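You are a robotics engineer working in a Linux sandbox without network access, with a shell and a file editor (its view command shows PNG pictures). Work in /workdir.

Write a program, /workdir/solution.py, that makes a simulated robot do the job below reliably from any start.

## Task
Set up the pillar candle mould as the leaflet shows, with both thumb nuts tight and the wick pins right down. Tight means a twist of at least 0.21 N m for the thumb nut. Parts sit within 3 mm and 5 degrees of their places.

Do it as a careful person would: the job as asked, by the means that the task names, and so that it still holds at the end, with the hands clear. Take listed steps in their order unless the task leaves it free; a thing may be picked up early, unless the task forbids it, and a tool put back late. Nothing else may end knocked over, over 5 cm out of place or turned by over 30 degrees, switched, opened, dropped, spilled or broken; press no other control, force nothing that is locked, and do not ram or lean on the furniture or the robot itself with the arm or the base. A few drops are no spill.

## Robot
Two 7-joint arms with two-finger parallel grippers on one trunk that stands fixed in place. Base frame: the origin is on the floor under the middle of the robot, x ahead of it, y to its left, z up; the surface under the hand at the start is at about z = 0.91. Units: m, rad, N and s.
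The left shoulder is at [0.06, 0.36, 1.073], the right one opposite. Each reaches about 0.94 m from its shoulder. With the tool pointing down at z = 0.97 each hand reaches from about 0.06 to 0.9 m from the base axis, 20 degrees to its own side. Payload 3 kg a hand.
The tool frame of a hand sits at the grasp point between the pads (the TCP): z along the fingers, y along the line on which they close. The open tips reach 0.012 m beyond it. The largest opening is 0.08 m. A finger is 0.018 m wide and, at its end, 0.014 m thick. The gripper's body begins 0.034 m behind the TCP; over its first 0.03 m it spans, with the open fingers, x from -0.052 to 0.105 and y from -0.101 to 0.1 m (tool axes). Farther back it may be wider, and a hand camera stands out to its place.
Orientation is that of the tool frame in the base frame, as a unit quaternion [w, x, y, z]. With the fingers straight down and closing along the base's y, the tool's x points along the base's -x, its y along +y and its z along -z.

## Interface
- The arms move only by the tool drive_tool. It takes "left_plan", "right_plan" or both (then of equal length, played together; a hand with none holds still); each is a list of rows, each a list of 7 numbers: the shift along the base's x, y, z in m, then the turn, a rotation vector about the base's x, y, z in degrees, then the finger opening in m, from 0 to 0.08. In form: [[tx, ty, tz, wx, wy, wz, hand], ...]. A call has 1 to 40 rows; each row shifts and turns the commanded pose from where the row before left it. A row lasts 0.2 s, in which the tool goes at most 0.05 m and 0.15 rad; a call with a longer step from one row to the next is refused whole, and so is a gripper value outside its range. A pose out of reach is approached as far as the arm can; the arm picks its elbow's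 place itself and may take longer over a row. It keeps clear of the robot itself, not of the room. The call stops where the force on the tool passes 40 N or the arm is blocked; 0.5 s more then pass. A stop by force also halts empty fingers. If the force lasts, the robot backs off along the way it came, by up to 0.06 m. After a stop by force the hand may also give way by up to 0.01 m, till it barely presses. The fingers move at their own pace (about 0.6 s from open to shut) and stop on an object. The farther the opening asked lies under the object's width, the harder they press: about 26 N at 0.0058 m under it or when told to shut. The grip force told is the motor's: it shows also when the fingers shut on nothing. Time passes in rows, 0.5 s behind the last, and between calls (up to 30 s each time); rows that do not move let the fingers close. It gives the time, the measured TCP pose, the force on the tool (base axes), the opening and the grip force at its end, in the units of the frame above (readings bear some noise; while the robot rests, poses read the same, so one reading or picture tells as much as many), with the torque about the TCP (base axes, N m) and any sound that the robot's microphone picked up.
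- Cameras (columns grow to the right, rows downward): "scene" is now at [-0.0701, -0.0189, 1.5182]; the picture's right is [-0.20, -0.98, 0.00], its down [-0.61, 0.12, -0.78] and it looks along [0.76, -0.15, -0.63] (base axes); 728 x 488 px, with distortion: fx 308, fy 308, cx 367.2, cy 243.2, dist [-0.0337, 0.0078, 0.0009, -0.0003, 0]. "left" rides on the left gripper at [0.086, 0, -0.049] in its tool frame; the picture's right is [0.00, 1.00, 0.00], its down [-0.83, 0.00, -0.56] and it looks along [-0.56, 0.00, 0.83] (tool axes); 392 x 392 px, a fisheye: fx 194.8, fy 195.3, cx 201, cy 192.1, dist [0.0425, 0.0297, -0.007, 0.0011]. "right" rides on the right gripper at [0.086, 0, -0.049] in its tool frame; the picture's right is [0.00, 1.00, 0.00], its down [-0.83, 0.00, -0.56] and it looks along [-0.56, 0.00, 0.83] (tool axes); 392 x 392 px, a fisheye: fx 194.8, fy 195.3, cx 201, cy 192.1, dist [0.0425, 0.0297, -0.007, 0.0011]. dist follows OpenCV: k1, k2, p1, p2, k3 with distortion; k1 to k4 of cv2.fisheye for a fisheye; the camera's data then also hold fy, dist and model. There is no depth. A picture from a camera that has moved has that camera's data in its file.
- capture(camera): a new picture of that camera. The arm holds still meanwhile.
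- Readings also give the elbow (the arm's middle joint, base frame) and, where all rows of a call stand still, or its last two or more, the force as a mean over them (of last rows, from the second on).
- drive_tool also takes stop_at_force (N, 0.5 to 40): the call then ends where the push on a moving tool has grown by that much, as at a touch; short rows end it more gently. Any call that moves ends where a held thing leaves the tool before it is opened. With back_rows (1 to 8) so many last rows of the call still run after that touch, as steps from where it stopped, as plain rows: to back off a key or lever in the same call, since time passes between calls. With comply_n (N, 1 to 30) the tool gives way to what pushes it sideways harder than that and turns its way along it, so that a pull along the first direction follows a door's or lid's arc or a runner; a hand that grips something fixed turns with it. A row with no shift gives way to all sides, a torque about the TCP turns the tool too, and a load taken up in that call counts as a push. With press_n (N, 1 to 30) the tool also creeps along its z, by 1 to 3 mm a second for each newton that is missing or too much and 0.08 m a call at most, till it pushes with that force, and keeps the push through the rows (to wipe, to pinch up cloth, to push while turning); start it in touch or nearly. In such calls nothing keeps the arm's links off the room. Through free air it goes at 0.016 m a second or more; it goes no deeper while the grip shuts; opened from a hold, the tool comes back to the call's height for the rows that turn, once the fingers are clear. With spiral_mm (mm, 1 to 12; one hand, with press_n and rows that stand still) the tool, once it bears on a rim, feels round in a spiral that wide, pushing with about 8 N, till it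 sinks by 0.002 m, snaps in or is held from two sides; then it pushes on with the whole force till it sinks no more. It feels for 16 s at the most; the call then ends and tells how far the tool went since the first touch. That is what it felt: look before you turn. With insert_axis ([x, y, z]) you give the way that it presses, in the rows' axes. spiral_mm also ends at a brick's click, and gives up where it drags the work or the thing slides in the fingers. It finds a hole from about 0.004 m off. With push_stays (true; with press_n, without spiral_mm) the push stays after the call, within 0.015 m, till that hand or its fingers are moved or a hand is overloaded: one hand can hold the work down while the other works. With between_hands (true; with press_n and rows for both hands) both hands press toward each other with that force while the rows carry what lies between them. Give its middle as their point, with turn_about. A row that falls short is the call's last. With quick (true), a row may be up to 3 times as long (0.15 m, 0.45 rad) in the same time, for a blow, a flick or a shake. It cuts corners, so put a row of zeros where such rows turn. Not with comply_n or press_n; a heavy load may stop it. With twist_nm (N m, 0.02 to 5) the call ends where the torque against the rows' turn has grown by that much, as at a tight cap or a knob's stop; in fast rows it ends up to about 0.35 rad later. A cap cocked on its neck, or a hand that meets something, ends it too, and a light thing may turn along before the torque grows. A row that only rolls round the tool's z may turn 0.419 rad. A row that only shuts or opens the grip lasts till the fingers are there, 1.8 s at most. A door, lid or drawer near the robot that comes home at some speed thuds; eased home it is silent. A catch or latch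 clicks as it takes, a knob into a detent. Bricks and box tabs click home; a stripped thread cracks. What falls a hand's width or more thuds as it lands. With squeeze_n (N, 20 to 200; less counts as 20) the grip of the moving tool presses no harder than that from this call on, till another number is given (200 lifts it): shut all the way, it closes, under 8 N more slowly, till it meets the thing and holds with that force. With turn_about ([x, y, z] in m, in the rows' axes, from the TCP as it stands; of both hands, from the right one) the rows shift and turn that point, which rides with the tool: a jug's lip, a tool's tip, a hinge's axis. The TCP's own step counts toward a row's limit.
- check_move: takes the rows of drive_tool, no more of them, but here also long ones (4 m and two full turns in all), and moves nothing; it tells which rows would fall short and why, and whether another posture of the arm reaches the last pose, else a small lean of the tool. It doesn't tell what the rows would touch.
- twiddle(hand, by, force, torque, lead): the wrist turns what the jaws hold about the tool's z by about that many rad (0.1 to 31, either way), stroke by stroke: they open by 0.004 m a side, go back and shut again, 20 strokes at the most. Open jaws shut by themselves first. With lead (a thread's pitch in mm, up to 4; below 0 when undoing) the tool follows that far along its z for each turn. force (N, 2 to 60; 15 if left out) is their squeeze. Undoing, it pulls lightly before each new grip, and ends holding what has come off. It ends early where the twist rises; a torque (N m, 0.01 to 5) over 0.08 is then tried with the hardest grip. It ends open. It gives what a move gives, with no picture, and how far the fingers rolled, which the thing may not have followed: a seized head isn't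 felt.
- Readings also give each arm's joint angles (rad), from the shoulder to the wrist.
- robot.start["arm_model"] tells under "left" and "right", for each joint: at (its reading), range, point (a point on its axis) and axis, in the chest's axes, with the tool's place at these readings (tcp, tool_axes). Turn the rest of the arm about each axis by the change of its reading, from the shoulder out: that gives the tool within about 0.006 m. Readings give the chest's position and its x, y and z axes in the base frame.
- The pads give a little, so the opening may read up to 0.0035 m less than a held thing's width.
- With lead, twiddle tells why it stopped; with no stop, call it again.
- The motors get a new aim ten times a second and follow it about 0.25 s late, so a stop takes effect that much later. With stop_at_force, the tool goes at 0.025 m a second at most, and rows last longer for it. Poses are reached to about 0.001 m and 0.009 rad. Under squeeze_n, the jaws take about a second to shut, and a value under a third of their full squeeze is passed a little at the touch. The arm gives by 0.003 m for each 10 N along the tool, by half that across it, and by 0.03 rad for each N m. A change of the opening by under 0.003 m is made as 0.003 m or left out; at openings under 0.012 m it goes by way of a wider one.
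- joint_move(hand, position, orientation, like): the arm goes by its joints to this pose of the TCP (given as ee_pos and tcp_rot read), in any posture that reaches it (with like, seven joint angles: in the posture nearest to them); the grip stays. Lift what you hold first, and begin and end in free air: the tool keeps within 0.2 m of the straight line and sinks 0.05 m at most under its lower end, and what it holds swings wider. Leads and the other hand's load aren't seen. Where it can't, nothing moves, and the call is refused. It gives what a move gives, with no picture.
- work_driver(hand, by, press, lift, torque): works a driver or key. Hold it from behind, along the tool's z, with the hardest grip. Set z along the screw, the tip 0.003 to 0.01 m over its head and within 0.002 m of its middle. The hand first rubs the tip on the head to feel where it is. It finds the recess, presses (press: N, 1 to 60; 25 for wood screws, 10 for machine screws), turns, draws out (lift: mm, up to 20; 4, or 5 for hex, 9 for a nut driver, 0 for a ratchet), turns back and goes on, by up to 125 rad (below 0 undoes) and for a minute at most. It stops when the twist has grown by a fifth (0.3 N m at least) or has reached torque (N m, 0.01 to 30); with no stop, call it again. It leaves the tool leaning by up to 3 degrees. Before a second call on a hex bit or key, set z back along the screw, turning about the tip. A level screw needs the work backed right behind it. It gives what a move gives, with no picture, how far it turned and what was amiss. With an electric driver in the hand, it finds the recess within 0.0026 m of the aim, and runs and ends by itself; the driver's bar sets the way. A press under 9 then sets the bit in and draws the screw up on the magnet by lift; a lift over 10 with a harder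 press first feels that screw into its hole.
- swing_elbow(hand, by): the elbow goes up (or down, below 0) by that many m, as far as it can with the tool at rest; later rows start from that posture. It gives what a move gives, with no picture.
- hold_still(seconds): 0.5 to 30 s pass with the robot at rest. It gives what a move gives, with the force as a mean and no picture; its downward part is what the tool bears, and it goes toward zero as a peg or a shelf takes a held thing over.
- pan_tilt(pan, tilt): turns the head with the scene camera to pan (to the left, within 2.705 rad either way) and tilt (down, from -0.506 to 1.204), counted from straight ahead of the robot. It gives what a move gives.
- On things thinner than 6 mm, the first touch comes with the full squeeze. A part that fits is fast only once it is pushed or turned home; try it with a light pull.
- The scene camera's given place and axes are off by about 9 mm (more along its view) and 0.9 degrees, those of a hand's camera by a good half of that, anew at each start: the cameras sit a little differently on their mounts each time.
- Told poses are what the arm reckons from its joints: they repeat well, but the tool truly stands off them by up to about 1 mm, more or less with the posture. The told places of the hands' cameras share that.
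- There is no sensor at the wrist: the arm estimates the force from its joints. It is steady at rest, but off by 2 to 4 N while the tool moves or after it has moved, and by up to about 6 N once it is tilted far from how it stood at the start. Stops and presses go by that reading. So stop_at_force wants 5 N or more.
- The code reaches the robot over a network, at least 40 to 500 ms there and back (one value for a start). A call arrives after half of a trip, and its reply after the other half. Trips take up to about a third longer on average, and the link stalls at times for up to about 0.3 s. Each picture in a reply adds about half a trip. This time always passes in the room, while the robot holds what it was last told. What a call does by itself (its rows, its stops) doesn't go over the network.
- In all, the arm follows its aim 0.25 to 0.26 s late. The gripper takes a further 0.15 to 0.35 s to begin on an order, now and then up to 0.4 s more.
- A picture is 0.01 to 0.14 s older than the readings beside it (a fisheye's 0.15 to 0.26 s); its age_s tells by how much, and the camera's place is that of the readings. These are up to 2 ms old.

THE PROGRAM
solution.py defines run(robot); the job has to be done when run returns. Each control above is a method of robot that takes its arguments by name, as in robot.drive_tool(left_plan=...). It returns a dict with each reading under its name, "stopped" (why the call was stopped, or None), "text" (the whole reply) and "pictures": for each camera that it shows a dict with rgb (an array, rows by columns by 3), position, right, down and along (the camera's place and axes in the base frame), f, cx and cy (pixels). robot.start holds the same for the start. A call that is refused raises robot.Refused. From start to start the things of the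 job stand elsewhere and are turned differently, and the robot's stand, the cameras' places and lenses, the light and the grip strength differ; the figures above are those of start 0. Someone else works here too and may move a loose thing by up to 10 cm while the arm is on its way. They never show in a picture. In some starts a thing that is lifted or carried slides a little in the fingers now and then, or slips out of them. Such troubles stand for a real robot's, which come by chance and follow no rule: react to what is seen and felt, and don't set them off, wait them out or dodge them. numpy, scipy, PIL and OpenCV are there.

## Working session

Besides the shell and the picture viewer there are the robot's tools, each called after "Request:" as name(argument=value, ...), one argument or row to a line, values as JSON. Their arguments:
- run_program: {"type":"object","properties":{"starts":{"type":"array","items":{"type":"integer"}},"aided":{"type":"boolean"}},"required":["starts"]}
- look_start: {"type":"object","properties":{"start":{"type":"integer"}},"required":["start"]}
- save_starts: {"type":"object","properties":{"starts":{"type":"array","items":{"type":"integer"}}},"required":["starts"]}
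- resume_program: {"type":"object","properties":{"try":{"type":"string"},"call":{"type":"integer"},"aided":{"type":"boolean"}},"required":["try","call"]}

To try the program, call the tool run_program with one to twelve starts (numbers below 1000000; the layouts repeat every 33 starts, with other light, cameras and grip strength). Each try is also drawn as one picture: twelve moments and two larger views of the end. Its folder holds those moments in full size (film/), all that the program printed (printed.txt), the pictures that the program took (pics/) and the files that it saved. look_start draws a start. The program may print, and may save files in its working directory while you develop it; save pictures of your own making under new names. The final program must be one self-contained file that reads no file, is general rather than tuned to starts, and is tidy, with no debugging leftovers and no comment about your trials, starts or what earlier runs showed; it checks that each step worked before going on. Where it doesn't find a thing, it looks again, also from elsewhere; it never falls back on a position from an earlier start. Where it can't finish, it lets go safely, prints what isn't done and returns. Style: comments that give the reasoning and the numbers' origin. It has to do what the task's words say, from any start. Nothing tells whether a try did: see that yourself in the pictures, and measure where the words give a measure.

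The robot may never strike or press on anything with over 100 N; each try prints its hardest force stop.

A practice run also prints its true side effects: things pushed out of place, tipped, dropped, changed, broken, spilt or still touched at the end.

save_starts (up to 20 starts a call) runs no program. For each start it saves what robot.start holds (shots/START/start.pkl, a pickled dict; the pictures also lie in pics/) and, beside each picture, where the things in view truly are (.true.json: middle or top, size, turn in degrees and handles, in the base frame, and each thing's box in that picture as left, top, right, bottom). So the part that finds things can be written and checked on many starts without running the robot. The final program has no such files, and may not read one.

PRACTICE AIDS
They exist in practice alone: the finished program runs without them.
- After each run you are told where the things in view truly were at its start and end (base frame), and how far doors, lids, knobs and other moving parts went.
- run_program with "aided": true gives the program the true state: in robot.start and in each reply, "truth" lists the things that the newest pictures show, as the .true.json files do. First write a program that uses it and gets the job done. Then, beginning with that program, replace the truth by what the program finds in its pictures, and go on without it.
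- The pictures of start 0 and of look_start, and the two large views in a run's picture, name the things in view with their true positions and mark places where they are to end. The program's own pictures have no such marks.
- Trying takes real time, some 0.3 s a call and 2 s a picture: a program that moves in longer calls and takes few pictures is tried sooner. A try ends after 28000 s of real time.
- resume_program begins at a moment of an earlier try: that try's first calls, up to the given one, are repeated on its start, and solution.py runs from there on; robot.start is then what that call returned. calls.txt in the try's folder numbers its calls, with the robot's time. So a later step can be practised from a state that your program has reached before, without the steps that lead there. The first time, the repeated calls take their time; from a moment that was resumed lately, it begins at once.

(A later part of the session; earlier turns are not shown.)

```bash
cd /workdir && cat src/20_vision.py
```

```text
# ---------------------------------------------------------------------------------------------
# Seeing
# ---------------------------------------------------------------------------------------------
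CAMERA_PLACE = np.array([0.086, 0, -0.049])                    # in the tool frame, as described
CAMERA_AXES = np.array([[0, 1, 0], [-0.8272, 0, -0.5619], [-0.5619, 0, 0.8272]]).T
WORKTOP = (0.40, 1.06, -0.72, 0.30)                            # x and y range that the arms can work in
CELL = 0.002                                                   # of the maps on which parts are sought

# The parts' colours against the worktop's, as the hand cameras show them.
PAINT = {"red": (0.64, 0.26, 0.24), "yellow": (0.72, 0.60, 0.24), "blue": (0.25, 0.36, 0.61),
         "nut": (0.73, 0.59, 0.28), "bar": (0.49, 0.78, 0.59), "holder": (0.76, 0.62, 0.48)}
# Edges are sought in the mix of red, green and blue in which a part's own colour cancels, so that
# its shading makes none.  The clear tubes only tint what is behind them, and the pins are dark.
EDGE_MIX = {name: 1.2 * unit(np.multiply(rgb, sum(rgb) / np.dot(rgb, rgb)) - 1) for name, rgb in PAINT.items()}
EDGE_MIX.update(tube=np.array([-1, 0, 1]), pin=np.full(3, -0.2))


class View:
    """A hand camera's picture with its pose.  mount (shift, turn) corrects the camera's seat."""

    def __init__(self, picture, tcp, opening, mount):
        self.focal = np.array([picture["f"], picture["fy"]])
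        self.centre = np.array([picture["cx"], picture["cy"]])
        self.dist, self.mount = np.array(picture["dist"]), mount
        u, _, vt = np.linalg.svd(np.array([picture["right"], picture["down"], picture["along"]]).T)
        self.told_axes = u @ vt                    # told with one decimal more than the tool's turn
        self.tcp, self.tool = np.array(tcp), self.told_axes @ CAMERA_AXES.T
        self.clear = self.mask(picture["rgb"].shape[:2], opening)
        rgb = picture["rgb"].astype(np.float32) + 4          # the offset calms the hue of dark pixels
        self.rgb = cv2.GaussianBlur(rgb / self.white(rgb), (0, 0), 0.6)
        self.maps = {}

    @property
    def eye(self):
        return self.tcp + self.tool @ CAMERA_PLACE + self.told_axes @ self.mount[:3]

    @property
    def axes(self):
        return self.told_axes @ Rotation.from_rotvec(self.mount[3:]).as_matrix()

    def project(self, points):
        """OpenCV's fisheye model."""
        q = (np.asarray(points) - self.eye) @ self.axes
        off = np.hypot(q[..., 0], q[..., 1]) + 1e-12
        angle = np.arctan2(off, q[..., 2])
        bent = angle * np.polyval([*self.dist[::-1], 1], np.minimum(angle, 1.5) ** 2)
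        return (q[..., :2] * (bent / off)[..., None] * self.focal + self.centre).astype(np.float32)

    def mask(self, shape, opening):
        """1 where the picture shows the room: inside the lens's circle and off the hand itself."""
        clear = np.zeros(shape, np.uint8)
        cv2.circle(clear, tuple(int(c) for c in self.centre), int(1.08 * self.focal[0]), 1, -1)
        strips = [(-0.024, 0.024, y, y + 0.02, -0.06, -0.034) for y in np.arange(-0.11, 0.1, 0.02)]
        for box in strips + finger_boxes(opening):
            corners = np.stack(np.meshgrid(box[0:2], box[2:4], box[4:6]), -1).reshape(-1, 3)
            hull = cv2.convexHull(self.project(self.tcp + corners @ self.tool.T).round().astype(np.int32))
            cv2.fillConvexPoly(clear, hull, 0)
            if box in strips:
                left, top, width, height = cv2.boundingRect(hull)
                clear[max(top + height // 2, 0):, max(left, 0):max(left + width, 0)] = 0
        return cv2.erode(clear, np.ones((7, 7), np.uint8), borderValue=0).astype(np.float32)

    def white(self, rgb):
        """The worktop's colour, which fills most of what lies below the hand."""
        grid = np.stack(np.meshgrid(np.arange(0.52, 0.84, 0.008), np.arange(-0.54, 0.15, 0.008), TABLE), -1)[:, :, 0]
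        pixels = self.project(grid)
        weight = sample(self.clear, pixels) / np.linalg.norm(grid - self.eye, axis=-1) ** 2
        colours, weight = sample(rgb, pixels)[weight > 0], weight[weight > 0]
        if len(colours) < 50:
            return np.percentile(rgb[self.clear > 0], 60, axis=0).astype(np.float32)
        pale = colours.min(1) > 0.7 * colours.max(1)
        order = np.argsort(colours.sum(1))
        rank = np.cumsum((weight * (pale + 1e-3))[order])
        return np.median(colours[order][(rank > 0.4 * rank[-1]) & (rank < 0.8 * rank[-1]) & (pale[order] | (pale.sum() < 20))], 0)

    def likeness(self, colour):
        """For each pixel, 0 to 1: how well its hue, taken against the worktop's, suits a kind of part."""
        if colour not in self.maps:
            log = np.log(cv2.GaussianBlur(self.rgb, (0, 0), 0.7))
            red, blue, light = log[..., 0] - log[..., 1], log[..., 2] - log[..., 1], log.mean(2)
            warm = ramp(red, -0.02, 0.06) * ramp(red, 0.55, 0.4)
            self.maps = {
                "red": ramp(red, 0.45, 0.7),
                "yellow": warm * ramp(blue, -0.55, -0.85),
                "blue": ramp(blue, 0.33, 0.48),
                "nut": warm * ramp(blue, -0.22, -0.5),
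                "holder": ramp(red, 0.1, 0.17) * ramp(red, 0.45, 0.35) * ramp(blue, -0.18, -0.28) * ramp(blue, -0.65, -0.5),
                "bar": ramp(red, -0.2, -0.35) * ramp(blue, -0.03, -0.13),
                "tube": ramp(blue - red, 0.06, 0.3) * ramp(blue, 0.45, 0.3) * ramp(blue, -0.05, 0.03),
                "pin": ramp(light, -0.6, -0.95) * ramp(abs(red) + abs(blue), 0.45, 0.25)}
        return self.maps[colour]


def sample(image, pixels, how=cv2.INTER_LINEAR):
    """The image's values at an (n, m, 2) array of pixel places; 0 outside."""
    return cv2.remap(image, pixels.astype(np.float32), None, how)


def match_edges(view, things, scene, reach):
    """Seek the things' outlines in a picture, up to reach pixels to either side of where they should be.

    Gives for each outline point in sight: whose it is, the point, the pixels that it moves per
    metre, how many pixels away the edge lies, and whether there is an edge at all.
    """
    eye, parts = view.eye, []
    for index, thing in enumerate(things):
        away = np.linalg.norm(thing.middle - eye)
        if away < 0.55:                            # beyond that a pixel spans 3 mm
            outline = thing.outline(eye, 3 * away / view.focal[0])
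            parts.append((np.full(len(outline[0]), index), *outline))
    if not parts:
        return None
    owner, points, tangents, normals, plain = (np.concatenate(part) for part in zip(*parts))
    pixels = view.project(points)
    seen = sample(view.clear, pixels[None])[0] > 0.99
    for other in scene:
        foreign = seen & (owner != (things.index(other) if other in things else -1))
        if foreign.any():
            seen[foreign] = other.entry(eye, points[foreign], -0.0005) > 0.999
    if not seen.any():
        return None
    owner, points, tangents, normals, plain, pixels = (a[seen] for a in (owner, points, tangents, normals, plain, pixels))
    along = unit(view.project(points + 0.0005 * tangents) - pixels)
    across = (view.project(points + 0.0005 * normals) - pixels) / 0.0005
    across -= along * (across * along).sum(1, keepdims=True)
    scale = np.linalg.norm(across, axis=1)
    steps = np.arange(-reach - 1.5, reach + 1.6, 0.5)
    line = pixels[:, None] + steps[None, :, None] * unit(across)[:, None]
    profile = sum(sample(view.rgb, line + k * along[:, None], cv2.INTER_CUBIC) for k in (-1, 0, 1)) / 3
    drop, steps = profile[:, :-4] - profile[:, 4:], steps[2:-2]
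    strength = np.linalg.norm(drop, axis=2) / 2    # bare metal may be lighter or darker than the worktop
    for index, thing in enumerate(things):
        own = (owner == index) & ~plain
        if own.any() and thing.colour in EDGE_MIX:
            strength[own] = drop[own] @ EDGE_MIX[thing.colour]
        if own.any() and thing.colour in PAINT:    # the part's colour has to lie inside the edge
            strength[own] *= cv2.blur(sample(view.likeness(thing.colour), line[own, :-4]), (5, 1)) > 0.15
    strength *= sample(view.clear, line[:, 2:-2]) > 0.99
    best = (strength * np.exp(-0.5 * (steps / (1.3 * reach)) ** 2)).argmax(1)
    found = (best > 0) & (best < len(steps) - 1)
    rows, best = np.arange(len(best)), np.clip(best, 1, len(steps) - 2)
    before, peak, after = (strength[rows, best + k] for k in (-1, 0, 1))
    offset = steps[best] + np.clip(0.25 * (before - after) / (before - 2 * peak + after - 1e-9), -0.5, 0.5)
    offset += 0.25 * ~plain                        # the light worktop bleeds a quarter pixel over a part
    found &= peak > np.array([0.025 if thing.kind in ("tube", "plate") else 0.05 for thing in things])[owner]
    return owner, points, normals * scale[:, None], offset, found


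SLIDE = np.eye(6)[[0, 1]]                          # motions (shift, turn) of a round part on the worktop
SLIDE_AND_TURN = np.eye(6)[[0, 1, 5]]              # and of a long one
STILL = np.zeros((0, 6))


def fit(views, groups, scene, reaches=(6, 4, 2.5, 2), mounts=()):
    """Move groups of things, and the cameras' seats, until the outlines lie on the pictures' edges.

    groups holds (things, motions): the things of a group move as one, by the given motions about
    the first one's middle.  Robust least squares, with the search narrowing from round to round.
    """
    things = [thing for members, _ in groups for thing in members]
    group_of = np.array([g for g, (members, _) in enumerate(groups) for _ in members])
    first = np.cumsum([0] + [len(motions) for _, motions in groups] + [6] * len(mounts))
    # A pixel of doubt per edge point weighs against 2 cm or 0.2 rad of doubt about a motion.
    damping = np.concatenate([abs(motions) @ np.repeat([50.0, 5.0], 3) for _, motions in groups]
                             + [np.repeat([100.0, 50.0], 3)] * len(mounts)) ** 2
    for reach in reaches:
        jacobians, offsets, seen, hits = [], [], np.zeros(len(things)), np.zeros(len(things))
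        for view in views:
            match = match_edges(view, things, scene, reach)
            if match is None:
                continue
            owner, points, gain, offset, found = match
            seen += np.bincount(owner, minlength=len(things))
            hits += np.bincount(owner[found & (abs(offset) < 1.2)], minlength=len(things))
            jacobian = np.zeros((len(owner), first[-1]))
            for g, (members, motions) in enumerate(groups):
                own = group_of[owner] == g
                lever = np.cross(points[own] - members[0].middle, gain[own])
                jacobian[own, first[g]:first[g + 1]] = np.hstack([gain[own], lever]) @ motions.T
            for m, mount in enumerate(mounts, len(groups)):
                if mount is view.mount:
                    lever = np.cross(points - view.eye, gain)
                    jacobian[:, first[m]:first[m + 1]] = -np.hstack([gain @ view.told_axes, lever @ view.told_axes])
            jacobians.append(jacobian[found])
            offsets.append(offset[found])
        for thing, hit, count in zip(things, hits, seen):
            thing.support, thing.sighted = hit / max(count, 15), count         # a few points prove nothing
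        if not jacobians or not first[-1]:
            return
        jacobian, offset, step = np.vstack(jacobians), np.concatenate(offsets), np.zeros(first[-1])
        for width in np.array([1, 0.5, 0.25, 0.25, 0.25]) * reach:
            weighted = jacobian.T / (1 + ((offset - jacobian @ step) / width) ** 2)
            step = np.linalg.solve(weighted @ jacobian + np.diag(damping), weighted @ offset)
        for g, (members, motions) in enumerate(groups):
            motion, pivot = step[first[g]:first[g + 1]] @ motions, members[0].middle
            rotation = Rotation.from_rotvec(motion[3:]).as_matrix()
            for thing in members:
                thing.p, thing.R = pivot + rotation @ (thing.p - pivot) + motion[:3], rotation @ thing.R
        for m, mount in enumerate(mounts, len(groups)):
            mount += step[first[m]:first[m + 1]]


class Map:
    """A grid over the worktop, on which pictures are laid out as seen at some height."""

    def __init__(self, bounds=WORKTOP):
        self.xy = np.stack(np.meshgrid(np.arange(*bounds[:2], CELL), np.arange(*bounds[2:], CELL)), -1)
        self.top = np.ones(self.xy.shape[:2], np.uint8)        # 1 on the worktop

    def find_top(self, views):
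        """The worktop is the hull of the largest pale patch; the wall beyond it has the tubes' tint."""
        pale = self.mean(views, [view.rgb.min(2) for view in views], 0) > 0.75
        pale = cv2.morphologyEx(pale.astype(np.uint8), cv2.MORPH_OPEN, np.ones((9, 9), np.uint8))
        patches = cv2.findContours(pale, cv2.RETR_EXTERNAL, cv2.CHAIN_APPROX_SIMPLE)[0]
        if patches:
            self.top = cv2.fillConvexPoly(0 * pale, cv2.convexHull(max(patches, key=cv2.contourArea)), 1)

    def lay(self, view, image, height):
        """The image on the level at height, and how much each cell counts: near and unhidden ones most."""
        points = np.dstack([self.xy, np.full(self.xy.shape[:2], TABLE + height)])
        pixels = view.project(points)
        weight = sample(view.clear, pixels) * np.minimum(0.3 / np.linalg.norm(points - view.eye, axis=2), 1) ** 3
        return sample(image, pixels), weight.astype(np.float32)

    def mean(self, views, images, height):
        layers = [self.lay(view, image, height) for view, image in zip(views, images)]
        return sum(value * weight for value, weight in layers) / (sum(weight for _, weight in layers) + 0.03)

    def colour(self, views, colour, height):
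        """The views' mean likeness.  Only what truly is at that height adds up; drawings do not."""
        return self.top * self.mean(views, [view.likeness(colour) for view in views], height)

    def grain(self, views, height):
        """The views' mean edge direction, as cosine and sine of twice its angle, so that light-to-dark
        and dark-to-light agree."""
        total, weights = 0, 0.03
        for view in views:
            grey, weight = self.lay(view, np.log(view.rgb.mean(2)), height)
            dx, dy = (cv2.Sobel(cv2.GaussianBlur(grey, (0, 0), 0.7), cv2.CV_32F, k, 1 - k, scale=1 / 8) for k in (1, 0))
            weight = cv2.erode(weight, np.ones((5, 5), np.uint8))
            total = total + np.dstack([dx * dx - dy * dy, 2 * dx * dy]) * (weight / (dx * dx + dy * dy + 0.02 ** 2))[..., None]
            weights = weights + weight
        return cv2.GaussianBlur(total / weights[..., None], (0, 0), 0.8)

    def distance(self, thing):
        """Of each cell from a thing's main solid, level with that solid's middle."""
        points = np.dstack([self.xy, np.full(self.xy.shape[:2], thing.middle[2])])
        solid = thing.solids[0]
        q = abs(thing.local(points) - solid.centre)
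        if solid.round:
            q[..., 0], q[..., 1] = np.hypot(q[..., 0], q[..., 1]), 0
        return np.linalg.norm(np.maximum(q - solid.half, 0), axis=2)

    def peak(self, score):
        index = np.unravel_index(score.argmax(), score.shape)
        return float(score[index]), np.append(self.xy[index], TABLE)


def stencil(thing, margin):
    """Plus over a thing's footprint, minus over a band round it: a blob of just that size scores 1."""
    solid = thing.solids[0]
    span = np.ceil((np.linalg.norm(solid.half) + 2 * margin) / CELL) * CELL
    distance = Map((-span, span + CELL / 2, -span, span + CELL / 2)).distance(
        thing.moved(thing.p - thing.middle * [1, 1, 0]))
    inside, band = distance == 0, (distance > margin) & (distance < 2 * margin)
    return (inside / inside.sum() - band / band.sum()).astype(np.float32)


def plate_stencil(yaw):
    """The directions of the plate's top edges and pocket rims, in the form that Map.grain gives."""
    span = int(0.135 / CELL)
    corners = [np.array([0.125 * a, 0.042 * b, 0]) for a, b in ((-1, -1), (1, -1), (1, 1), (-1, 1))]
    curves = [segment(corners[k - 1], corners[k], CELL) for k in range(4)]
    curves += [circle(POCKET_AT[size] * X, POCKET_RADIUS[size] - 0.001, CELL) for size in SIZES]
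    points, tangents = (np.vstack(part) @ turn(Z, yaw).T for part in zip(*curves))
    kernel = np.zeros((2 * span + 1, 2 * span + 1, 2), np.float32)
    cells, (tx, ty) = np.round(points / CELL).astype(int) + span, tangents.T[:2]
    np.add.at(kernel, (cells[:, 1], cells[:, 0]), np.stack([ty * ty - tx * tx, -2 * tx * ty], 1) / len(points))
    return kernel


def correlate(image, kernel):
    return cv2.filter2D(image, -1, kernel, borderType=cv2.BORDER_CONSTANT)


def seek(views, thing, grid, known, count=1):
    """The count likeliest places of a standing thing on the grid, off the known things: (score, thing)."""
    if thing.kind == "plate":
        grain = grid.grain(views, PLATE_HEIGHT)
        options = [(turn(Z, yaw), sum(correlate(grain[..., k], plate_stencil(yaw)[..., k]) for k in (0, 1)))
                   for yaw in range(0, 360, 3)]
    else:
        height = thing.middle[2] - TABLE
        levels = (0.004, 0.03, 0.06) if thing.kind == "tube" else (height,)
        likeness = np.mean([grid.colour(views, thing.colour, level) for level in levels], 0).astype(np.float32)
        turns = [thing.R] if thing.solids[0].round else [turn(Z, yaw) for yaw in range(0, 180, 3)]
        options = [(R, correlate(likeness, stencil(thing.moved(thing.p, R), 0.008))) for R in turns]
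    scores, results = np.array([score for _, score in options]), []
    least = thing.solids[0].half[:2].min()
    free = np.all([grid.distance(other) > 0.6 * least for other in known] + [np.ones(scores.shape[1:], bool)], 0)
    for _ in range(count):
        best = (scores * free).reshape(len(options), -1).max(1).argmax()
        score, place = grid.peak(scores[best] * free)
        results.append((score, thing.moved([*place[:2], thing.p[2]], options[best][0])))
        free &= grid.distance(results[-1][1]) > least
    return results




def find_leaflet(views):
    """The leaflet, as the leaning plane on which the pictures' ink agrees best, or None."""
    def ink(view):
        grey, clear = np.log(view.rgb.min(2)), view.clear
        fine, coarse = (cv2.GaussianBlur(grey * clear, (0, 0), k) / (cv2.GaussianBlur(clear, (0, 0), k) + 1e-3) for k in (3, 9))
        return np.clip(fine - coarse, -0.1, 0.1)

    def agreement(x, yaw):
        """For each upright strip of the plane, the mean product of the ink in pairs of pictures."""
        sheet = Thing("leaflet", p=(x, np.mean(WORKTOP[2:]), TABLE), R=turn(Z, yaw) @ turn(Y, LEAFLET_LEAN))
        points = sheet.world(np.stack(np.meshgrid(0, across, np.arange(0.01, 0.29, 0.012)), -1)[:, 0])
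        values, weights = [], []
        for view, image in zip(views, inks):
            pixels = view.project(points)
            weights.append(sample(view.clear, pixels) * np.minimum(0.35 / np.linalg.norm(points - view.eye, axis=2), 1) ** 2)
            values.append(sample(image, pixels) * weights[-1])
        pairs = [np.sum(a, 0) ** 2 - np.sum(np.square(a), 0) for a in (values, weights)]
        strips = np.convolve((pairs[0] / (pairs[1] + 0.3)).mean(1), np.ones(41) / 41, "same")      # the sheet's width
        return strips.max(), x, yaw, sheet.moved(sheet.world(across[strips.argmax()] * Y))

    inks, across = [ink(view) for view in views], np.arange(-0.45, 0.45, 0.01)
    coarse = [agreement(x, yaw) for x in np.arange(0.70, 1.02, 0.012) for yaw in range(-20, 21, 5)]
    _, x0, yaw0, _ = max(coarse, key=lambda result: result[0])
    score, _, _, sheet = max((agreement(x0 + x, yaw0 + yaw) for x in np.linspace(-0.008, 0.008, 5) for yaw in (-3, -1.5, 0, 1.5, 3)),
                             key=lambda result: result[0])
    return sheet if score > 2 * np.median([result[0] for result in coarse]) else None
```

```bash
cd /workdir && cat src/30_motion.py src/40_bench.py
```

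```text
# ---------------------------------------------------------------------------------------------
# Moving.  A pose is x, y, z, yaw, lean, roll; lean raises the camera's side of the hand.
# ---------------------------------------------------------------------------------------------
SHOULDER = {"left": np.array([0.06, 0.36, 1.073]), "right": np.array([0.06, -0.36, 1.073])}
DOWN = np.diag([-1.0, 1.0, -1.0])                  # the tool's axes with the fingers straight down
UP, YAW = np.eye(6)[2:4]
YAW_RANGE = 152                                    # either way from middle_yaw; the last joint has 164
WRIST_REACH = 0.712                                # from the shoulder to the wrist, elbow nearly straight
LINK_RADIUS = 0.06
OVERHEAD = TABLE + STUD_HEIGHT + 0.015             # only the leaflet stands taller than this


def tool_axes(pose):
    return Rotation.from_euler("ZYX", pose[3:], degrees=True).as_matrix() @ DOWN


def middle_yaw(side, point):
    """The yaw at which the last joint is in the middle of its range: the hands sit at 45 degrees on it."""
    return heading(point[:3] - SHOULDER[side]) + (45 if side == "right" else -45)


def pose_of(side, point, axes):
    angles = Rotation.from_matrix(axes @ DOWN).as_euler("ZYX", degrees=True)
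    middle = middle_yaw(side, point)
    return np.array([*point, middle + wrap(angles[0] - middle), *angles[1:]])


def wrist_of(side, pose, axes):
    """The middle of the wrist's hinge, and its axis: 0.207 behind the TCP and 0.088 aside (arm model)."""
    back = pose[:3] - 0.207 * axes[:, 2]
    hinge = unit(np.cross(Z, back - SHOULDER[side]))
    return back - 0.088 * unit(np.cross(axes[:, 2], hinge)), hinge


def spare_reach(side, pose):
    return WRIST_REACH - np.linalg.norm(wrist_of(side, pose, tool_axes(pose))[0] - SHOULDER[side])


def clearance(side, pose, boxes, balls):
    """The least gap between the room (balls, and the worktop) and the hand (boxes) or forearm."""
    axes, boxes = tool_axes(pose), np.array(boxes)
    centres, halves = (boxes[:, 1::2] + boxes[:, ::2]) / 2, (boxes[:, 1::2] - boxes[:, ::2]) / 2
    lows = pose[2] + centres @ axes[2] - halves @ abs(axes[2])
    gaps = [lows[:len(HAND_BODY)].min() - TABLE]
    balls = balls[balls[:, 2] + balls[:, 3] > lows.min()]      # what lies under the fingertips is not in the way
    near = balls[np.linalg.norm(balls[:, :2] - pose[:2], axis=1) < 0.2]
    if len(near):
        q = abs(((near[:, :3] - pose[:3]) @ axes)[:, None] - centres) - halves
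        gaps.append(((np.linalg.norm(np.maximum(q, 0), axis=2) + np.minimum(q.max(2), 0)).min(1) - near[:, 3]).min())
    wrist, hinge = wrist_of(side, pose, axes)
    inward, back = unit(SHOULDER[side] - wrist), pose[:3] - 0.207 * axes[:, 2]
    links = np.array([back, (back + wrist) / 2] + [wrist + a * inward + b * hinge for a in (0, 0.08, 0.16) for b in (-0.06, 0, 0.06)])
    gaps.append(links[:, 2].min() - LINK_RADIUS - TABLE)
    high = balls[balls[:, 2] > links[:, 2].min() - LINK_RADIUS - 0.03]
    if len(high):
        gaps.append(np.linalg.norm(high[:, None, :3] - links, axis=2).min() - LINK_RADIUS)
    return min(gaps)


def steps_between(start, end, stride, degrees=7.5):
    """Poses after start up to end; a row may go 0.05 m and 8.6 degrees."""
    count = int(np.ceil(max(np.linalg.norm((end - start)[:3]) / stride, np.linalg.norm((end - start)[3:]) / degrees, 1)))
    return list(np.linspace(start, end, count + 1)[1:])


class Mishap(Exception):
    """A step did not go as meant; the part has to be looked for and taken up again."""


class GiveUp(Exception):
    """The job cannot go on."""


class Arm:
    def __init__(self, robot, side):
        self.robot, self.side = robot, side
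        self.mount = np.zeros(6)                   # the camera's offset from its told seat; found by fit
        self.held, self.hold = None, None          # the part in the fingers; its place and axes in the tool frame
        self.read(robot.start)
        self.aim, self.opening = self.pose, float(np.clip(self.width, 0, 0.08))

    def read(self, reply):
        w, *xyz = reply[f"{self.side}_tcp_rot"]
        self.pose = pose_of(self.side, np.array(reply[f"{self.side}_ee_pos"]), Rotation.from_quat([*xyz, w]).as_matrix())
        self.width, self.twist = reply[f"{self.side}_width"], reply[f"{self.side}_wrist_torque"][2]
        if self.held:
            self.carry(tool_axes(self.pose))

    def carry(self, axes):
        self.held.p, self.held.R = self.pose[:3] + axes @ self.hold[0], axes @ self.hold[1]

    def note_hold(self, part, view):
        self.held, self.hold = part, ((part.p - view.tcp) @ view.tool, view.tool.T @ part.R)

    def boxes(self):
        """The hand with what it holds."""
        if not self.held:
            return HAND_BODY + finger_boxes(self.opening)
        load = self.held.moved(*self.hold).cloud()
        corners = np.stack([load[:, :3].min(0), load[:, :3].max(0)], 1)
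        return HAND_BODY + finger_boxes(self.width) + [tuple(corners.ravel())]

    def follow(self, poses, opening=None, **options):
        """Drive through poses, a row each.  False where the robot stopped or fell short."""
        self.opening = self.opening if opening is None else float(opening)
        for first in range(0, len(poses), 40):
            chain = [self.aim] + poses[first:first + 40]
            rows = [[*(b - a)[:3], *Rotation.from_matrix(tool_axes(b) @ tool_axes(a).T).as_rotvec(degrees=True), self.opening]
                    for a, b in zip(chain, chain[1:])]
            reply = self.robot.drive_tool(**{f"{self.side}_plan": np.round(rows, 6).tolist()}, **options)
            self.read(reply)
            if reply["stopped"] or "out of reach" in reply["text"]:
                self.aim = self.pose               # the robot, too, takes up again from where it stands
                return False
            self.aim = chain[-1]
        return True

    def go(self, pose, stride=0.04, rest=0, opening=None, **options):
        return self.follow(steps_between(self.aim, pose, stride) + [pose] * rest, opening, **options)

    def fingers(self, opening, **options):
        """The first row lasts until the fingers are there; the others let them settle."""
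        self.follow([self.aim] * 3, opening, **options)

    def spin(self, degrees):
        """Turn about the tool's own axis, which a row may do by 24 degrees."""
        self.follow(steps_between(self.aim, self.aim + degrees * YAW, 1, 23))

    def mean_twist(self, count):
        """A single reading of the torque scatters by 0.08 N m."""
        return np.mean([(self.follow([self.aim]), self.twist)[1] for _ in range(count)])

    def settle(self, pose):
        """Friction in the joints leaves the tool up to 1 mm and half a degree short: aim past the pose."""
        for _ in range(4):
            miss = pose - self.pose
            if np.linalg.norm(miss[:3]) < 0.00035 and np.linalg.norm(miss[3:]) < 0.2:
                break
            self.go(self.aim + (0.7 if np.linalg.norm(miss[:3]) < 0.001 else 1.0) * miss, stride=0.01, rest=2)

    def look(self):
        """A picture; the last move has to have ended at rest, as the picture is up to 0.26 s old."""
        view = View(self.robot.capture(camera=self.side)["pictures"][self.side], self.pose[:3], self.width, self.mount)
        if self.held:
            self.carry(view.tool)
        return view

    def travel(self, pose, balls, opening=None):
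        """Up, across and down to pose, by the lowest of a few routes that is clear and within reach."""
        def lowest(at):
            return min(np.array(np.meshgrid(b[0:2], b[2:4], b[4:6])).reshape(3, -1).T.dot(tool_axes(at)[2]).min() for b in boxes)

        def margin(route):
            poses = [p for a, b in zip(route, route[1:]) for p in steps_between(a, b, 0.03, 15)]
            return min(min(clearance(self.side, p, boxes, balls) - 0.01, spare_reach(self.side, p) + 0.002) for p in poses)

        boxes, routes = self.boxes(), []
        base = max(OVERHEAD - min(lowest(self.aim), lowest(pose)), min(self.aim[2], pose[2]))
        for height in base + np.array([0, 0.04, 0.08]):
            start, end = (np.array([*p[:2], max(p[2], height), *p[3:]]) for p in (self.aim, pose))
            # Drawn in towards the shoulder, the hand is off the leaflet and can turn whatever its lean.
            for pull in (0, 0.06, 0.12, 0.2):
                inner = [p - pull * np.append(unit((p[:3] - SHOULDER[self.side]) * [1, 1, 0]), [0, 0, 0]) for p in (start, end)]
                routes.append([start, *inner, end] if pull else [start, end])
        route = next((r for r in routes if margin(r) > 0), None) or max(routes, key=margin)
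        if route[0][2] > self.aim[2] + 0.001 and not self.go(route[0], stride=0.03):
            raise Mishap("the hand was stopped on its way up")
        chain = [self.aim] + route[1:]
        poses = [p for a, b in zip(chain, chain[1:]) for p in steps_between(a, b, 0.04)]
        low = pose[2] < route[-1][2] - 0.001
        self.follow(poses + [poses[-1]] * (0 if low else 2), opening)
        if low:
            self.go(pose, stride=0.025, rest=2)
        if np.linalg.norm((self.pose - pose)[:3]) > 0.015:
            raise Mishap("the hand did not get where it was sent")


# ---------------------------------------------------------------------------------------------
# Knowing where everything is
# ---------------------------------------------------------------------------------------------
# Viewpoints 0.26 m over the worktop.  They face all ways, which shows up the cameras' offsets.
LOOKOUTS = {"left": [(0.58, 0.10, 1.18, -110, 10, 0), (0.70, 0.10, 1.17, -195, 30, 0)],
            "right": [(0.60, -0.42, 1.18, 0, 0, 0), (0.63, -0.20, 1.18, 5, 0, 0), (0.58, 0.0, 1.18, 20, 0, 0),
                      (0.62, 0.0, 1.17, 120, 15, 0), (0.68, 0.0, 1.17, 205, 30, 0), (0.74, -0.20, 1.17, 190, 30, 0),
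                      (0.72, -0.42, 1.17, 175, 30, 0)]}
MORE_LOOKOUTS = [(0.55, -0.50, 1.14, 90, 25, 0), (0.72, -0.45, 1.14, 90, 20, 0), (0.55, -0.25, 1.14, 90, 25, 0),
                 (0.70, -0.18, 1.14, -60, 20, 0), (0.55, 0.0, 1.14, -60, 25, 0), (0.68, 0.02, 1.14, -60, 20, 0)]
PARK = {"left": np.array([0.36, 0.42, 1.24, -40, 0, 0.0]), "right": np.array([0.36, -0.42, 1.24, 40, 0, 0.0])}
FOUND = 0.66                                       # a look-alike has at most half to two thirds of a part's outline
SEEN = 0.5                                         # a part is where it was thought if this share of it shows


def motions_of(thing):
    return SLIDE if thing.solids[0].round else SLIDE_AND_TURN


def identify(views, wanted, grid, known):
    """Put those of the wanted things (all of one colour) that the views show where they stand."""
    options = []
    for _, guess in seek(views, wanted[len(wanted) // 2], grid, known, 2 * len(wanted) + 1):
        if guess.kind == "tube":                   # told apart by their width alone
            variants = [tube.moved(guess.p) for tube in wanted]
        else:
            variants = [guess] + [guess.moved(guess.p, turn(Z, 180) @ guess.R)] * (guess.kind == "plate")
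        for variant in variants:
            fit(views, [([variant], motions_of(variant))], known + [variant], (7, 4, 2.5, 2))
        options += variants
    found = []
    for option in sorted(options, key=lambda option: -option.support):
        thing = next((t for t in wanted if t.size == option.size and t not in found), None)
        if thing and option.support > FOUND and all(np.linalg.norm(option.p - other.p) > 0.025 for other in found):
            thing.p, thing.R, thing.support = option.p, option.R, option.support
            found.append(thing)
    note('identify', wanted[0].name, ' '.join(f'{o.support:.2f}' + '*' * any(o.p is t.p for t in found) for o in sorted(options, key=lambda o: -o.support)[:len(wanted) + 2]))
    return found


class Bench:
    """The arms, and all that is known of the things on the worktop."""

    def __init__(self, robot):
        self.arms = {side: Arm(robot, side) for side in SHOULDER}
        self.plate, self.bar, self.holder = Thing("plate"), Thing("bar"), Thing("holder")
        self.cones, self.tubes = ([Thing(kind, size) for size in SIZES] for kind in ("cone", "tube"))
        self.nuts, self.pins = [Thing("nut") for _ in STUD_AT], [Thing("pin") for _ in SIZES]
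        self.scene = []                            # everything found so far
        self.stack = [self.plate]                  # the plate and what has been put on it
        self.grid = Map()

    def balls(self, without=()):
        return np.vstack([thing.cloud() for thing in self.scene if thing not in without])

    def park(self, arm):
        if np.linalg.norm((arm.aim - PARK[arm.side])[:3]) > 0.02:
            arm.travel(PARK[arm.side], self.balls([arm.held]))

    def tour(self, arm, poses):
        views = []
        for pose in poses:
            arm.go(np.array(pose, float), rest=2, opening=0.08)
            views.append(arm.look())
        return views

    def survey(self):
        """Find every thing, and with them the true seats of both hand cameras."""
        left, right = self.arms["left"], self.arms["right"]
        mounts = [left.mount, right.mount]
        views = [View(arm.robot.start["pictures"][arm.side], arm.pose[:3], arm.width, arm.mount) for arm in (left, right)]
        views += self.tour(left, LOOKOUTS["left"])
        left.go(PARK["left"])
        views += self.tour(right, LOOKOUTS["right"])
        marks = []
        for thing in self.cones + [self.bar, self.holder]:     # bold colours show even through a cm of error
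            marks += [guess for score, guess in seek(views, thing, self.grid, marks) if score > 0.4]
        fit(views, [([mark], motions_of(mark)) for mark in marks], marks, (14, 10, 7, 5, 3, 2), mounts)
        self.grid.find_top(views)
        if self.find_all(views):
            views += self.tour(right, MORE_LOOKOUTS)
            if missing := self.find_all(views):
                raise GiveUp("I cannot find the " + ", ".join(missing))
        # The plate takes every part, so it gets four close looks from all round.
        for yaw, lean in ((135, 25), (55, 10), (-25, -10), (-105, 15)):
            pose = np.array([*self.plate.p[:2], OVERHEAD + 0.025, middle_yaw("right", self.plate.p) + yaw, lean, 0])
            if spare_reach("right", pose) > 0 and clearance("right", pose, right.boxes(), self.balls()) > 0.01:
                right.travel(pose, self.balls())
                views.append(right.look())
        parts = [thing for thing in self.scene if thing.kind != "leaflet"]
        fit(views, [([thing], motions_of(thing)) for thing in parts], self.scene, (4, 3, 2, 2), mounts)
        note('mounts', left.mount, right.mount)

    def find_all(self, views):
        """Add to the scene what the views show; give the names of what is still missing."""
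        missing = []
        if not any(thing.kind == "leaflet" for thing in self.scene):
            leaflet = find_leaflet(views)
            self.scene += [leaflet] if leaflet else []
            missing += [] if leaflet else ["leaflet"]
        for things in [[cone] for cone in self.cones] + [[self.bar], [self.holder], [self.plate], self.nuts, self.tubes]:
            wanted = [thing for thing in things if thing not in self.scene]
            self.scene += identify(views, wanted, self.grid, self.scene) if wanted else []
            missing += [thing.name for thing in wanted if thing not in self.scene]
        for pin, foot in zip(self.pins, PINS_IN_HOLDER):
            if pin not in self.scene and self.holder in self.scene:
                pin.p, pin.R = self.holder.world(foot), self.holder.R @ turn(Z, 90)
                fit(views, [([pin], SLIDE)], self.scene + [pin], (6, 4, 2.5, 2))
                self.scene += [pin] * int(pin.support > 0.4)
                note('pin', pin.support, (pin.p - self.holder.world(foot)) @ self.holder.R)
            missing += ["wick pin"] * (pin not in self.scene)
        return missing

    def loose(self):
        return [thing for thing in self.cones + self.tubes + [self.bar] + self.nuts
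                if thing in self.scene and thing not in self.stack]

    def free_places(self, part):
        """Copies of a part, standing on bare worktop: first those that are far from all else and easy to reach."""
        others = [thing for thing in self.scene if thing is not part]
        gap = np.min([self.grid.distance(thing.moved(thing.p * [1, 1, 0] + TABLE * Z)) for thing in others if thing.kind != "leaflet"], 0)
        gap = np.minimum(gap, self.grid.distance(self.plate) - 0.03)               # the hand has to work there
        # No further right or back than the things have shown the worktop to be flat; 1 cm in from its edges.
        leaflet = next(thing for thing in others if thing.kind == "leaflet")
        flat = self.grid.top & (self.grid.xy[..., 1] > min(thing.p[1] for thing in others)) & (self.grid.xy[..., 0] < leaflet.p[0] - 0.04)
        gap = np.minimum(gap, 3 * (CELL * cv2.distanceTransform(flat.astype(np.uint8), cv2.DIST_L2, 5) - 0.01))
        spots, options = self.grid.xy[::8, ::8].reshape(-1, 2), []
        for yaw in [0] if part.solids[0].round else range(0, 180, 15):
            skin = part.moved((0, 0, 0), turn(Z, yaw)).cloud()[::3, :2]
            least = sample(gap.astype(np.float32), (spots[:, None] + skin - self.grid.xy[0, 0]) / CELL).min(1)
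            far = np.linalg.norm(spots - SHOULDER["right"][:2], axis=1)
            merit = np.minimum(least, 0.05) - 0.3 * np.maximum(far - 0.72, 0) - 0.03 * np.linalg.norm(spots - part.p[:2], axis=1)
            options += [(m, spot, yaw) for m, spot, room in zip(merit, spots, least) if room > 0.012]
        return (part.moved([*spot, TABLE], turn(Z, yaw)) for _, spot, yaw in sorted(options, key=lambda option: -option[0]))

    def find_again(self, arm, round_):
        """Look about, first round a place and then everywhere, for whatever is not where it was thought."""
        for other in self.arms.values():
            if other is not arm:
                self.park(other)
        centre = SHOULDER[arm.side] + (round_ - SHOULDER[arm.side]) * min(1, 0.7 / np.linalg.norm(round_ - SHOULDER[arm.side]))
        near = [np.array([*centre[:2], 1.14, middle_yaw(arm.side, centre) + yaw, lean, 0]) for yaw, lean in ((-130, 25), (-45, 5), (45, 5), (130, 25))]
        views = []
        for eyes, poses in ((arm, near), (self.arms["right"], LOOKOUTS["right"]), (self.arms["right"], MORE_LOOKOUTS)):
            if eyes is not arm:
                self.park(arm)
            for pose in np.array(poses, float):
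                if spare_reach(eyes.side, pose) > 0 and clearance(eyes.side, pose, eyes.boxes(), self.balls()) > 0.01:
                    eyes.travel(pose, self.balls(), 0.08)
                    views.append(eyes.look())
            stood = self.plate.moved(self.plate.p)
            things = [thing for thing in self.scene if thing.kind != "leaflet" and thing not in self.stack[1:]]
            for thing in things:
                copy = thing.moved(thing.p)
                copy.rims = thing.rims
                fit(views, [([copy], motions_of(copy))], [other for other in self.scene if other is not thing] + [copy], (4, 2.5, 2))
                if copy.sighted > 30 and copy.support < 0.4:
                    note('gone', thing.name, copy.support, copy.sighted)
                    self.scene.remove(thing)
            missing = self.find_all(views)
            if self.plate in self.scene:
                self.move_stack(stood, [self.plate])
            if not missing:
                return
        raise GiveUp("I cannot find the " + ", ".join(missing))

    def move_stack(self, before, leaders):
        """The first of the leaders has been found to have moved from before: the rest of the stack goes along."""
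        for thing in self.stack:
            if thing not in leaders:
                thing.p, thing.R = leaders[0].world(before.local(thing.p)), leaders[0].R @ before.R.T @ thing.R

    def sight_stack(self, view, leaders=None):
        """Bring the stack's place up to date.  Seen from the hand's present posture, the arm's errors cancel."""
        leaders = leaders or self.stack
        copies = [thing.moved(thing.p) for thing in self.stack]
        fit([view], [(leaders, SLIDE_AND_TURN)], self.scene, (6, 4, 2.5, 2))
        before = copies[self.stack.index(leaders[0])]
        self.move_stack(before, leaders)
        sighted = sum(thing.sighted for thing in leaders)
        support = sum(thing.support * thing.sighted for thing in leaders) / max(sighted, 1)
        note('stack', (leaders[0].p - before.p)[:2] * 1000, wrap(heading(leaders[0].R[:, 0]) - heading(before.R[:, 0])), support, sighted)
        if support < 0.4:
            for thing, copy in zip(self.stack, copies):
                thing.p, thing.R = copy.p, copy.R
            if sighted > 30:
                raise Mishap("the plate is not where it was")
```

```bash
cd /workdir && cat src/50_plan.py; cat dev/wrap.py dev/p2.py dev/p1.py
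```

```text
# ---------------------------------------------------------------------------------------------
# Choosing grasps
# ---------------------------------------------------------------------------------------------
class Grip(NamedTuple):
    tips: float        # the fingertips' height over the part's foot
    squeeze: float     # N
    leans: tuple       # for fitting it, best first; 10 shows the camera a little more of the seat
    entry: float       # how high over its seat the foot first meets what it has to pass


GRIPS = {"cone": Grip(0.0072, 20, (10, 0, 20, -10, 30), PLATE_HEIGHT - CONE_SEAT),     # tips just over the plate
         "tube": Grip(0.057, 30, (10, 0, 20, -10, 30, -20), CONE_HEIGHT - FLANGE_HEIGHT),   # palm just over the rim
         "bar": Grip(0.002, 40, (10, 0, 20, -10), STUD_HEIGHT - BAR_SEAT),
         "nut": Grip(0.002, 20, (0,), STUD_HEIGHT - NUT_SEAT - THREAD),                # it is turned by the last joint
         "pin": Grip(PIN_SHAFT + 0.0015, 30, (10, 0, -10, 20, -20), PIN_SHAFT)}
FERRY_LEANS = (10, 0, 20, 30, -10, -20, 35, 40, 45, 50, 55)      # leaning outwards lengthens the reach
ROOMY = 0.010          # more clearance than this is no better
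SNUG = 0.002           # with less, it pays to make room first
TIGHT = -0.002         # the least that will do: the hand's boxes are 2 to 4 mm larger than the hand


def width_of(part):
    return 2 * part.solids[0].half[1]


def opening_for(part, wide):
    """Wide to take a part up, as its place is less sure then; barely open to let go among its neighbours."""
    return min(width_of(part) + (0.015 if part.kind == "pin" else 0.022) * (1 if wide else 0.5), 0.08)


class Grasp(NamedTuple):
    room: float        # the hand's clearance
    side: str
    pose: np.ndarray
    along: float       # how far from its middle a long part is held


NO_GRASP = Grasp(-np.inf, None, None, 0.0)


def grasp_pose(part, yaw, lean, along=0.0):
    """The pose that holds a standing part with the lowest corner of the fingertips at its height."""
    dip = 0.012 * np.cos(np.radians(lean)) + 0.009 * abs(np.sin(np.radians(lean)))
    point = part.middle + along * part.R[:, 0]
    if lean > 42:      # at full stretch, hold it with the ends of the pads
        point = point + (0.008 if part.kind == "tube" else 0.003) * turn(Z, yaw) @ X
    return np.array([*point[:2], part.p[2] + GRIPS[part.kind].tips + dip, yaw, lean, 0])


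def best_grasp(side, part, lean, balls, taking, along=0.0):
    """The roomiest grasp of a standing part, for taking it up or for letting it go, with reach to lift it.

    The bar is held across.  A pin is taken with the fingers closing along its holder, which is the
    way it leans there, so that they set it upright; its x axis is kept across the holder for that.
    """
    middle, turns = middle_yaw(side, part.p), np.arange(-YAW_RANGE, YAW_RANGE + 1, 4.0)
    if part.kind == "bar" or (part.kind == "pin" and taking):
        turns = wrap(heading(part.R[:, 0]) - middle + np.array([0, 180]))
    rise = (0.05 if part.kind == "pin" else 0.02) if taking else GRIPS[part.kind].entry + 0.003
    boxes, best, best_merit = HAND_BODY + finger_boxes(opening_for(part, taking)), NO_GRASP, -np.inf
    balls = balls[np.linalg.norm(balls[:, :2] - part.p[:2], axis=1) < 0.45]
    for off in turns[abs(turns) <= YAW_RANGE + 6]:
        pose = grasp_pose(part, middle + off, lean, along)
        spare = min(spare_reach(side, pose), spare_reach(side, pose + rise * UP))
        if spare > 0:
            room = min(clearance(side, pose, boxes, balls), ROOMY)
            merit = room + 0.1 * min(spare, 0.03) - 1e-5 * abs(off)
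            if merit > best_merit:
                best, best_merit = Grasp(room, side, pose, along), merit
    return best


def best_of(options):
    """Of (room, ...) options, best first: a later one has to win by 1 mm for each place further down."""
    best, best_merit = None, -np.inf
    for rank, option in enumerate(options):
        if ROOMY - 0.001 * rank <= best_merit:
            break
        if option[0] >= TIGHT and option[0] - 0.001 * rank > best_merit:
            best, best_merit = option, option[0] - 0.001 * rank
    return best


def direct_plan(part, seated, balls):
    """(room, grasp, yaw at the seat) for the right hand to fit a part in one go, or None."""
    def option(lean):
        take = best_grasp("right", part, lean, balls, True)
        put = best_grasp("right", seated, lean, balls, False) if take.room >= TIGHT else NO_GRASP
        return min(take.room, put.room), take, put.pose

    return best_of(map(option, GRIPS[part.kind].leans))


def any_grasp(part, balls):
    """A grasp by either hand that will do for moving a part about on the worktop, or None."""
    sides = sorted(SHOULDER, key=lambda side: np.linalg.norm(part.p - SHOULDER[side]))
    if part.kind == "bar":
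        ways = [(lean, along) for along in (0, 0.03, -0.03, 0.06, -0.06) for lean in (10, 0)]
    else:
        ways = [(lean, 0.0) for lean in FERRY_LEANS]
    options = [best_grasp(side, part, lean, balls, True, along) for side in sides for lean, along in ways]
    return best_of(sorted((grasp for grasp in options if grasp.room >= TIGHT), key=lambda grasp: abs(grasp.pose[4] - 10) + 600 * abs(grasp.along)))


# ---- practice wrapper (not part of the final program) ----
import pickle, time, traceback
_run = run
class _Rec:
    def __init__(s, robot): s.r = robot; s.start = robot.start; s.Refused = robot.Refused; s.log = [('start', {}, robot.start)]; s.t = 0; s.truth = robot.start.get('truth', [])
    def __getattr__(s, name):
        def call(**kw):
            o = getattr(s.r, name)(**kw); s.log.append((name, kw, o)); s.t = o.get('t', s.t)
            if name == 'capture': s.truth = o.get('truth', [])
            if o.get('stopped') or 'out of reach' in o.get('text', ''): note('stop', str(o.get('stopped'))[:60], 'REACH' if 'out of reach' in o['text'] else '')
            return o
        return call
_REC = None; _NOTES = []
def note(*a):
    _NOTES.append(f'{_REC.t:6.1f} #{len(_REC.log)-1} ' + ' '.join(np.array2string(x, precision=4, suppress_small=True, separator=',').replace(' ', '') if isinstance(x, np.ndarray) else f'{x:.4g}' if isinstance(x, float) else str(x) for x in a))
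def run(robot):
    global _REC
    _REC = _Rec(robot)
    try: _run(_REC)
    except Exception: note(traceback.format_exc()); print(traceback.format_exc()[-600:])
    finally:
        if type(robot).__name__ != 'Fake':
            pickle.dump(_REC.log, open('log.pkl', 'wb')); open('notes.txt', 'w').write('\n'.join(_NOTES) + '\n')
import sys; A=sys.argv[1:]; sys.argv=sys.argv[:1]
exec(open('dev/e1.py').read()); exec(open('src/50_plan.py').read()); exec(open('src/60_job.py').read())
import json,os
t=open('dev/p1.py').read(); exec(t[t.index('def layout'):t.index('for n in map')].replace(" and n!=9",""))
class R0: start=pickle.load(open('shots/0/start.pkl','rb'))
class Dry(Job):
    def survey(s):
        S=layout(s.n)
        if not any(t.kind=='holder' for t in S): S.append(Thing('holder',None,np.mean([t.p for t in S if t.kind=='pin'],0)-0.006*Z,turn(Z,90)))
        for t in S:
            m=next((x for x in s.order+[s.plate,s.holder] if x.kind==t.kind and x.size==t.size and x not in s.scene),None)
            if m: m.p,m.R=t.p,t.R
            if m or t.kind=='leaflet': s.scene.append(m or t)
        for p in s.pins: p.R=s.holder.R@turn(Z,90)
        s.grid.top=((s.grid.xy[...,0]>0.47)&(s.grid.xy[...,1]<0.2)).astype(np.uint8); s.out=[]
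        s.miss=[p.name for p in s.order if p not in s.scene]
    def take(s,part,g): s.arms[g.side].held=part; s.g=g
    def set_down(s,arm,place=None,yaw=None):
        p=arm.held; s.out.append(f'[{p.name} {s.g.side[0]}{s.g.pose[4]:.0f} {s.g.room*1000:.0f} a{s.g.along} {p.p[:2].round(2)}->{place.p[:2].round(2)}]'); p.p,p.R=place.p,place.R; arm.held=None
    def insert(s,part,yaw):
        g=s.seated(part); part.p,part.R=g.p,g.R; s.stack.append(part); s.hand.held=None
        if part.kind!='pin' and (s.g.room<0.005 or s.g.pose[4] not in(0,10)): s.out.append(f'{part.kind}{s.g.pose[4]:.0f}:{s.g.room*1000:.0f}')
    def clamp(s):
        for n in s.nuts:
            s.install(n); yaws=middle_yaw("right",n.p)+np.arange(148,-152,-8.); b=s.balls([n,s.bar,s.plate])
            f=sum(clearance("right",grasp_pose(n,y,0),HAND_BODY+finger_boxes(0.04),b)>0.002 for y in yaws)
            if f<len(yaws): s.out.append(f'sweep{f*8}')
for n in map(int,A):
    j=Dry(R0); j.n=n; t0=time.time()
    try: j.work(); res=''
    except GiveUp as e: res='GIVEUP '+str(e)
    print(n,j.miss or '',' '.join(j.out),res,f'{time.time()-t0:.0f}s',flush=True)
import sys; A=sys.argv[1:]; sys.argv=sys.argv[:1]
exec(open('dev/e1.py').read()); exec(open('src/50_plan.py').read())
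import json,os
def layout(n):
    if os.path.exists(f'dev/scene_{n}.pkl') and n!=9: return [Thing(*a) for a in pickle.load(open(f'dev/scene_{n}.pkl','rb'))]
    T={}
    for f in glob.glob(f'shots/{n}/pics/*.true.json'):
        for t in json.load(open(f))['things']: T[(t['name'],tuple(t['centre']))]=t
    S=[]
    for t in T.values():
        nm=t['name']; p=(*t['centre'][:2],TABLE); R=turn(Z,t['yaw'])
        if 'cone' in nm: S.append(Thing('cone',SIZES[('red','yellow','blue').index(nm.split()[0])],p))
        elif 'tube' in nm: S.append(Thing('tube',nm.split()[0],p))
        elif 'wick' in nm: S.append(Thing('pin',None,(*p[:2],0.916)))
        elif 'leaf' in nm: R=turn(Z,t['yaw']+90); S.append(Thing('leaflet',None,p-0.097*R[:,0],R@turn(Y,29)))
        else: S.append(Thing(nm.split()[-1],None,p,R if 'nut' not in nm else np.eye(3)))
    if not any(t.kind=='leaflet' for t in S): S.append(Thing('leaflet',None,(0.855,-0.2,TABLE),turn(Y,29)))
    return S
for n in map(int,A):
    S=layout(n); t0=time.time(); get=lambda k,s=None:[t for t in S if t.kind==k and t.size==s]; plate=get('plate')[0]; out=[]
    jobs=[(get(k,s)[0],(POCKET_AT[s],0,z)) for k,z in(('cone',CONE_SEAT),('tube',TUBE_SEAT)) for s in SIZES if get(k,s)]+[(get('bar')[0],(0,0,BAR_SEAT))]+[(t,(x,0,NUT_SEAT)) for t,x in zip(get('nut'),STUD_AT)]+[(t,(POCKET_AT[s],0,PIN_SEAT)) for t,s in zip(get('pin'),SIZES)]
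    for part,seat in jobs:
        balls=np.vstack([t.cloud() for t in S if t is not part]); goal=part.moved(plate.world(seat),plate.R); g=GRIPS[part.kind]; res=None
        h0=heading(part.R[:,0]) if part.kind=='bar' else heading(get('holder')[0].R[:,0])+90 if part.kind=='pin' else None
        h1=heading(plate.R[:,0]) if part.kind=='bar' else None
        for side in('right','left'):
            for lean in g.leans:
                a,pa=best_grasp(side,part,lean,opening_for(part,True),balls,0.06,h0)
                if a<TIGHT: continue
                b,pb=best_grasp(side,goal,lean,opening_for(part,False),balls,g.entry+0.02,h1)
                if res is None or min(a,b)>res[0]+0.002: res=(min(a,b),f'{side[0]}{lean}:{a*1000:.0f}/{b*1000:.0f}')
                if min(a,b)>0.005: break
            if res and res[0]>TIGHT: break
        if not res or res[0]<TIGHT:
            f=max((best_grasp('left',part,l,opening_for(part,True),balls,0.06,h0)[0]-1e-5*abs(l),l) for l in FERRY_LEANS)
            out.append(f'[{part.name} {res and res[1]} ferry {f[1]}:{f[0]*1000:.0f}]')
        else: out.append(res[1])
        part.p,part.R=goal.p,goal.R
    print(n,' '.join(out),f'{time.time()-t0:.0f}s',flush=True)
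```

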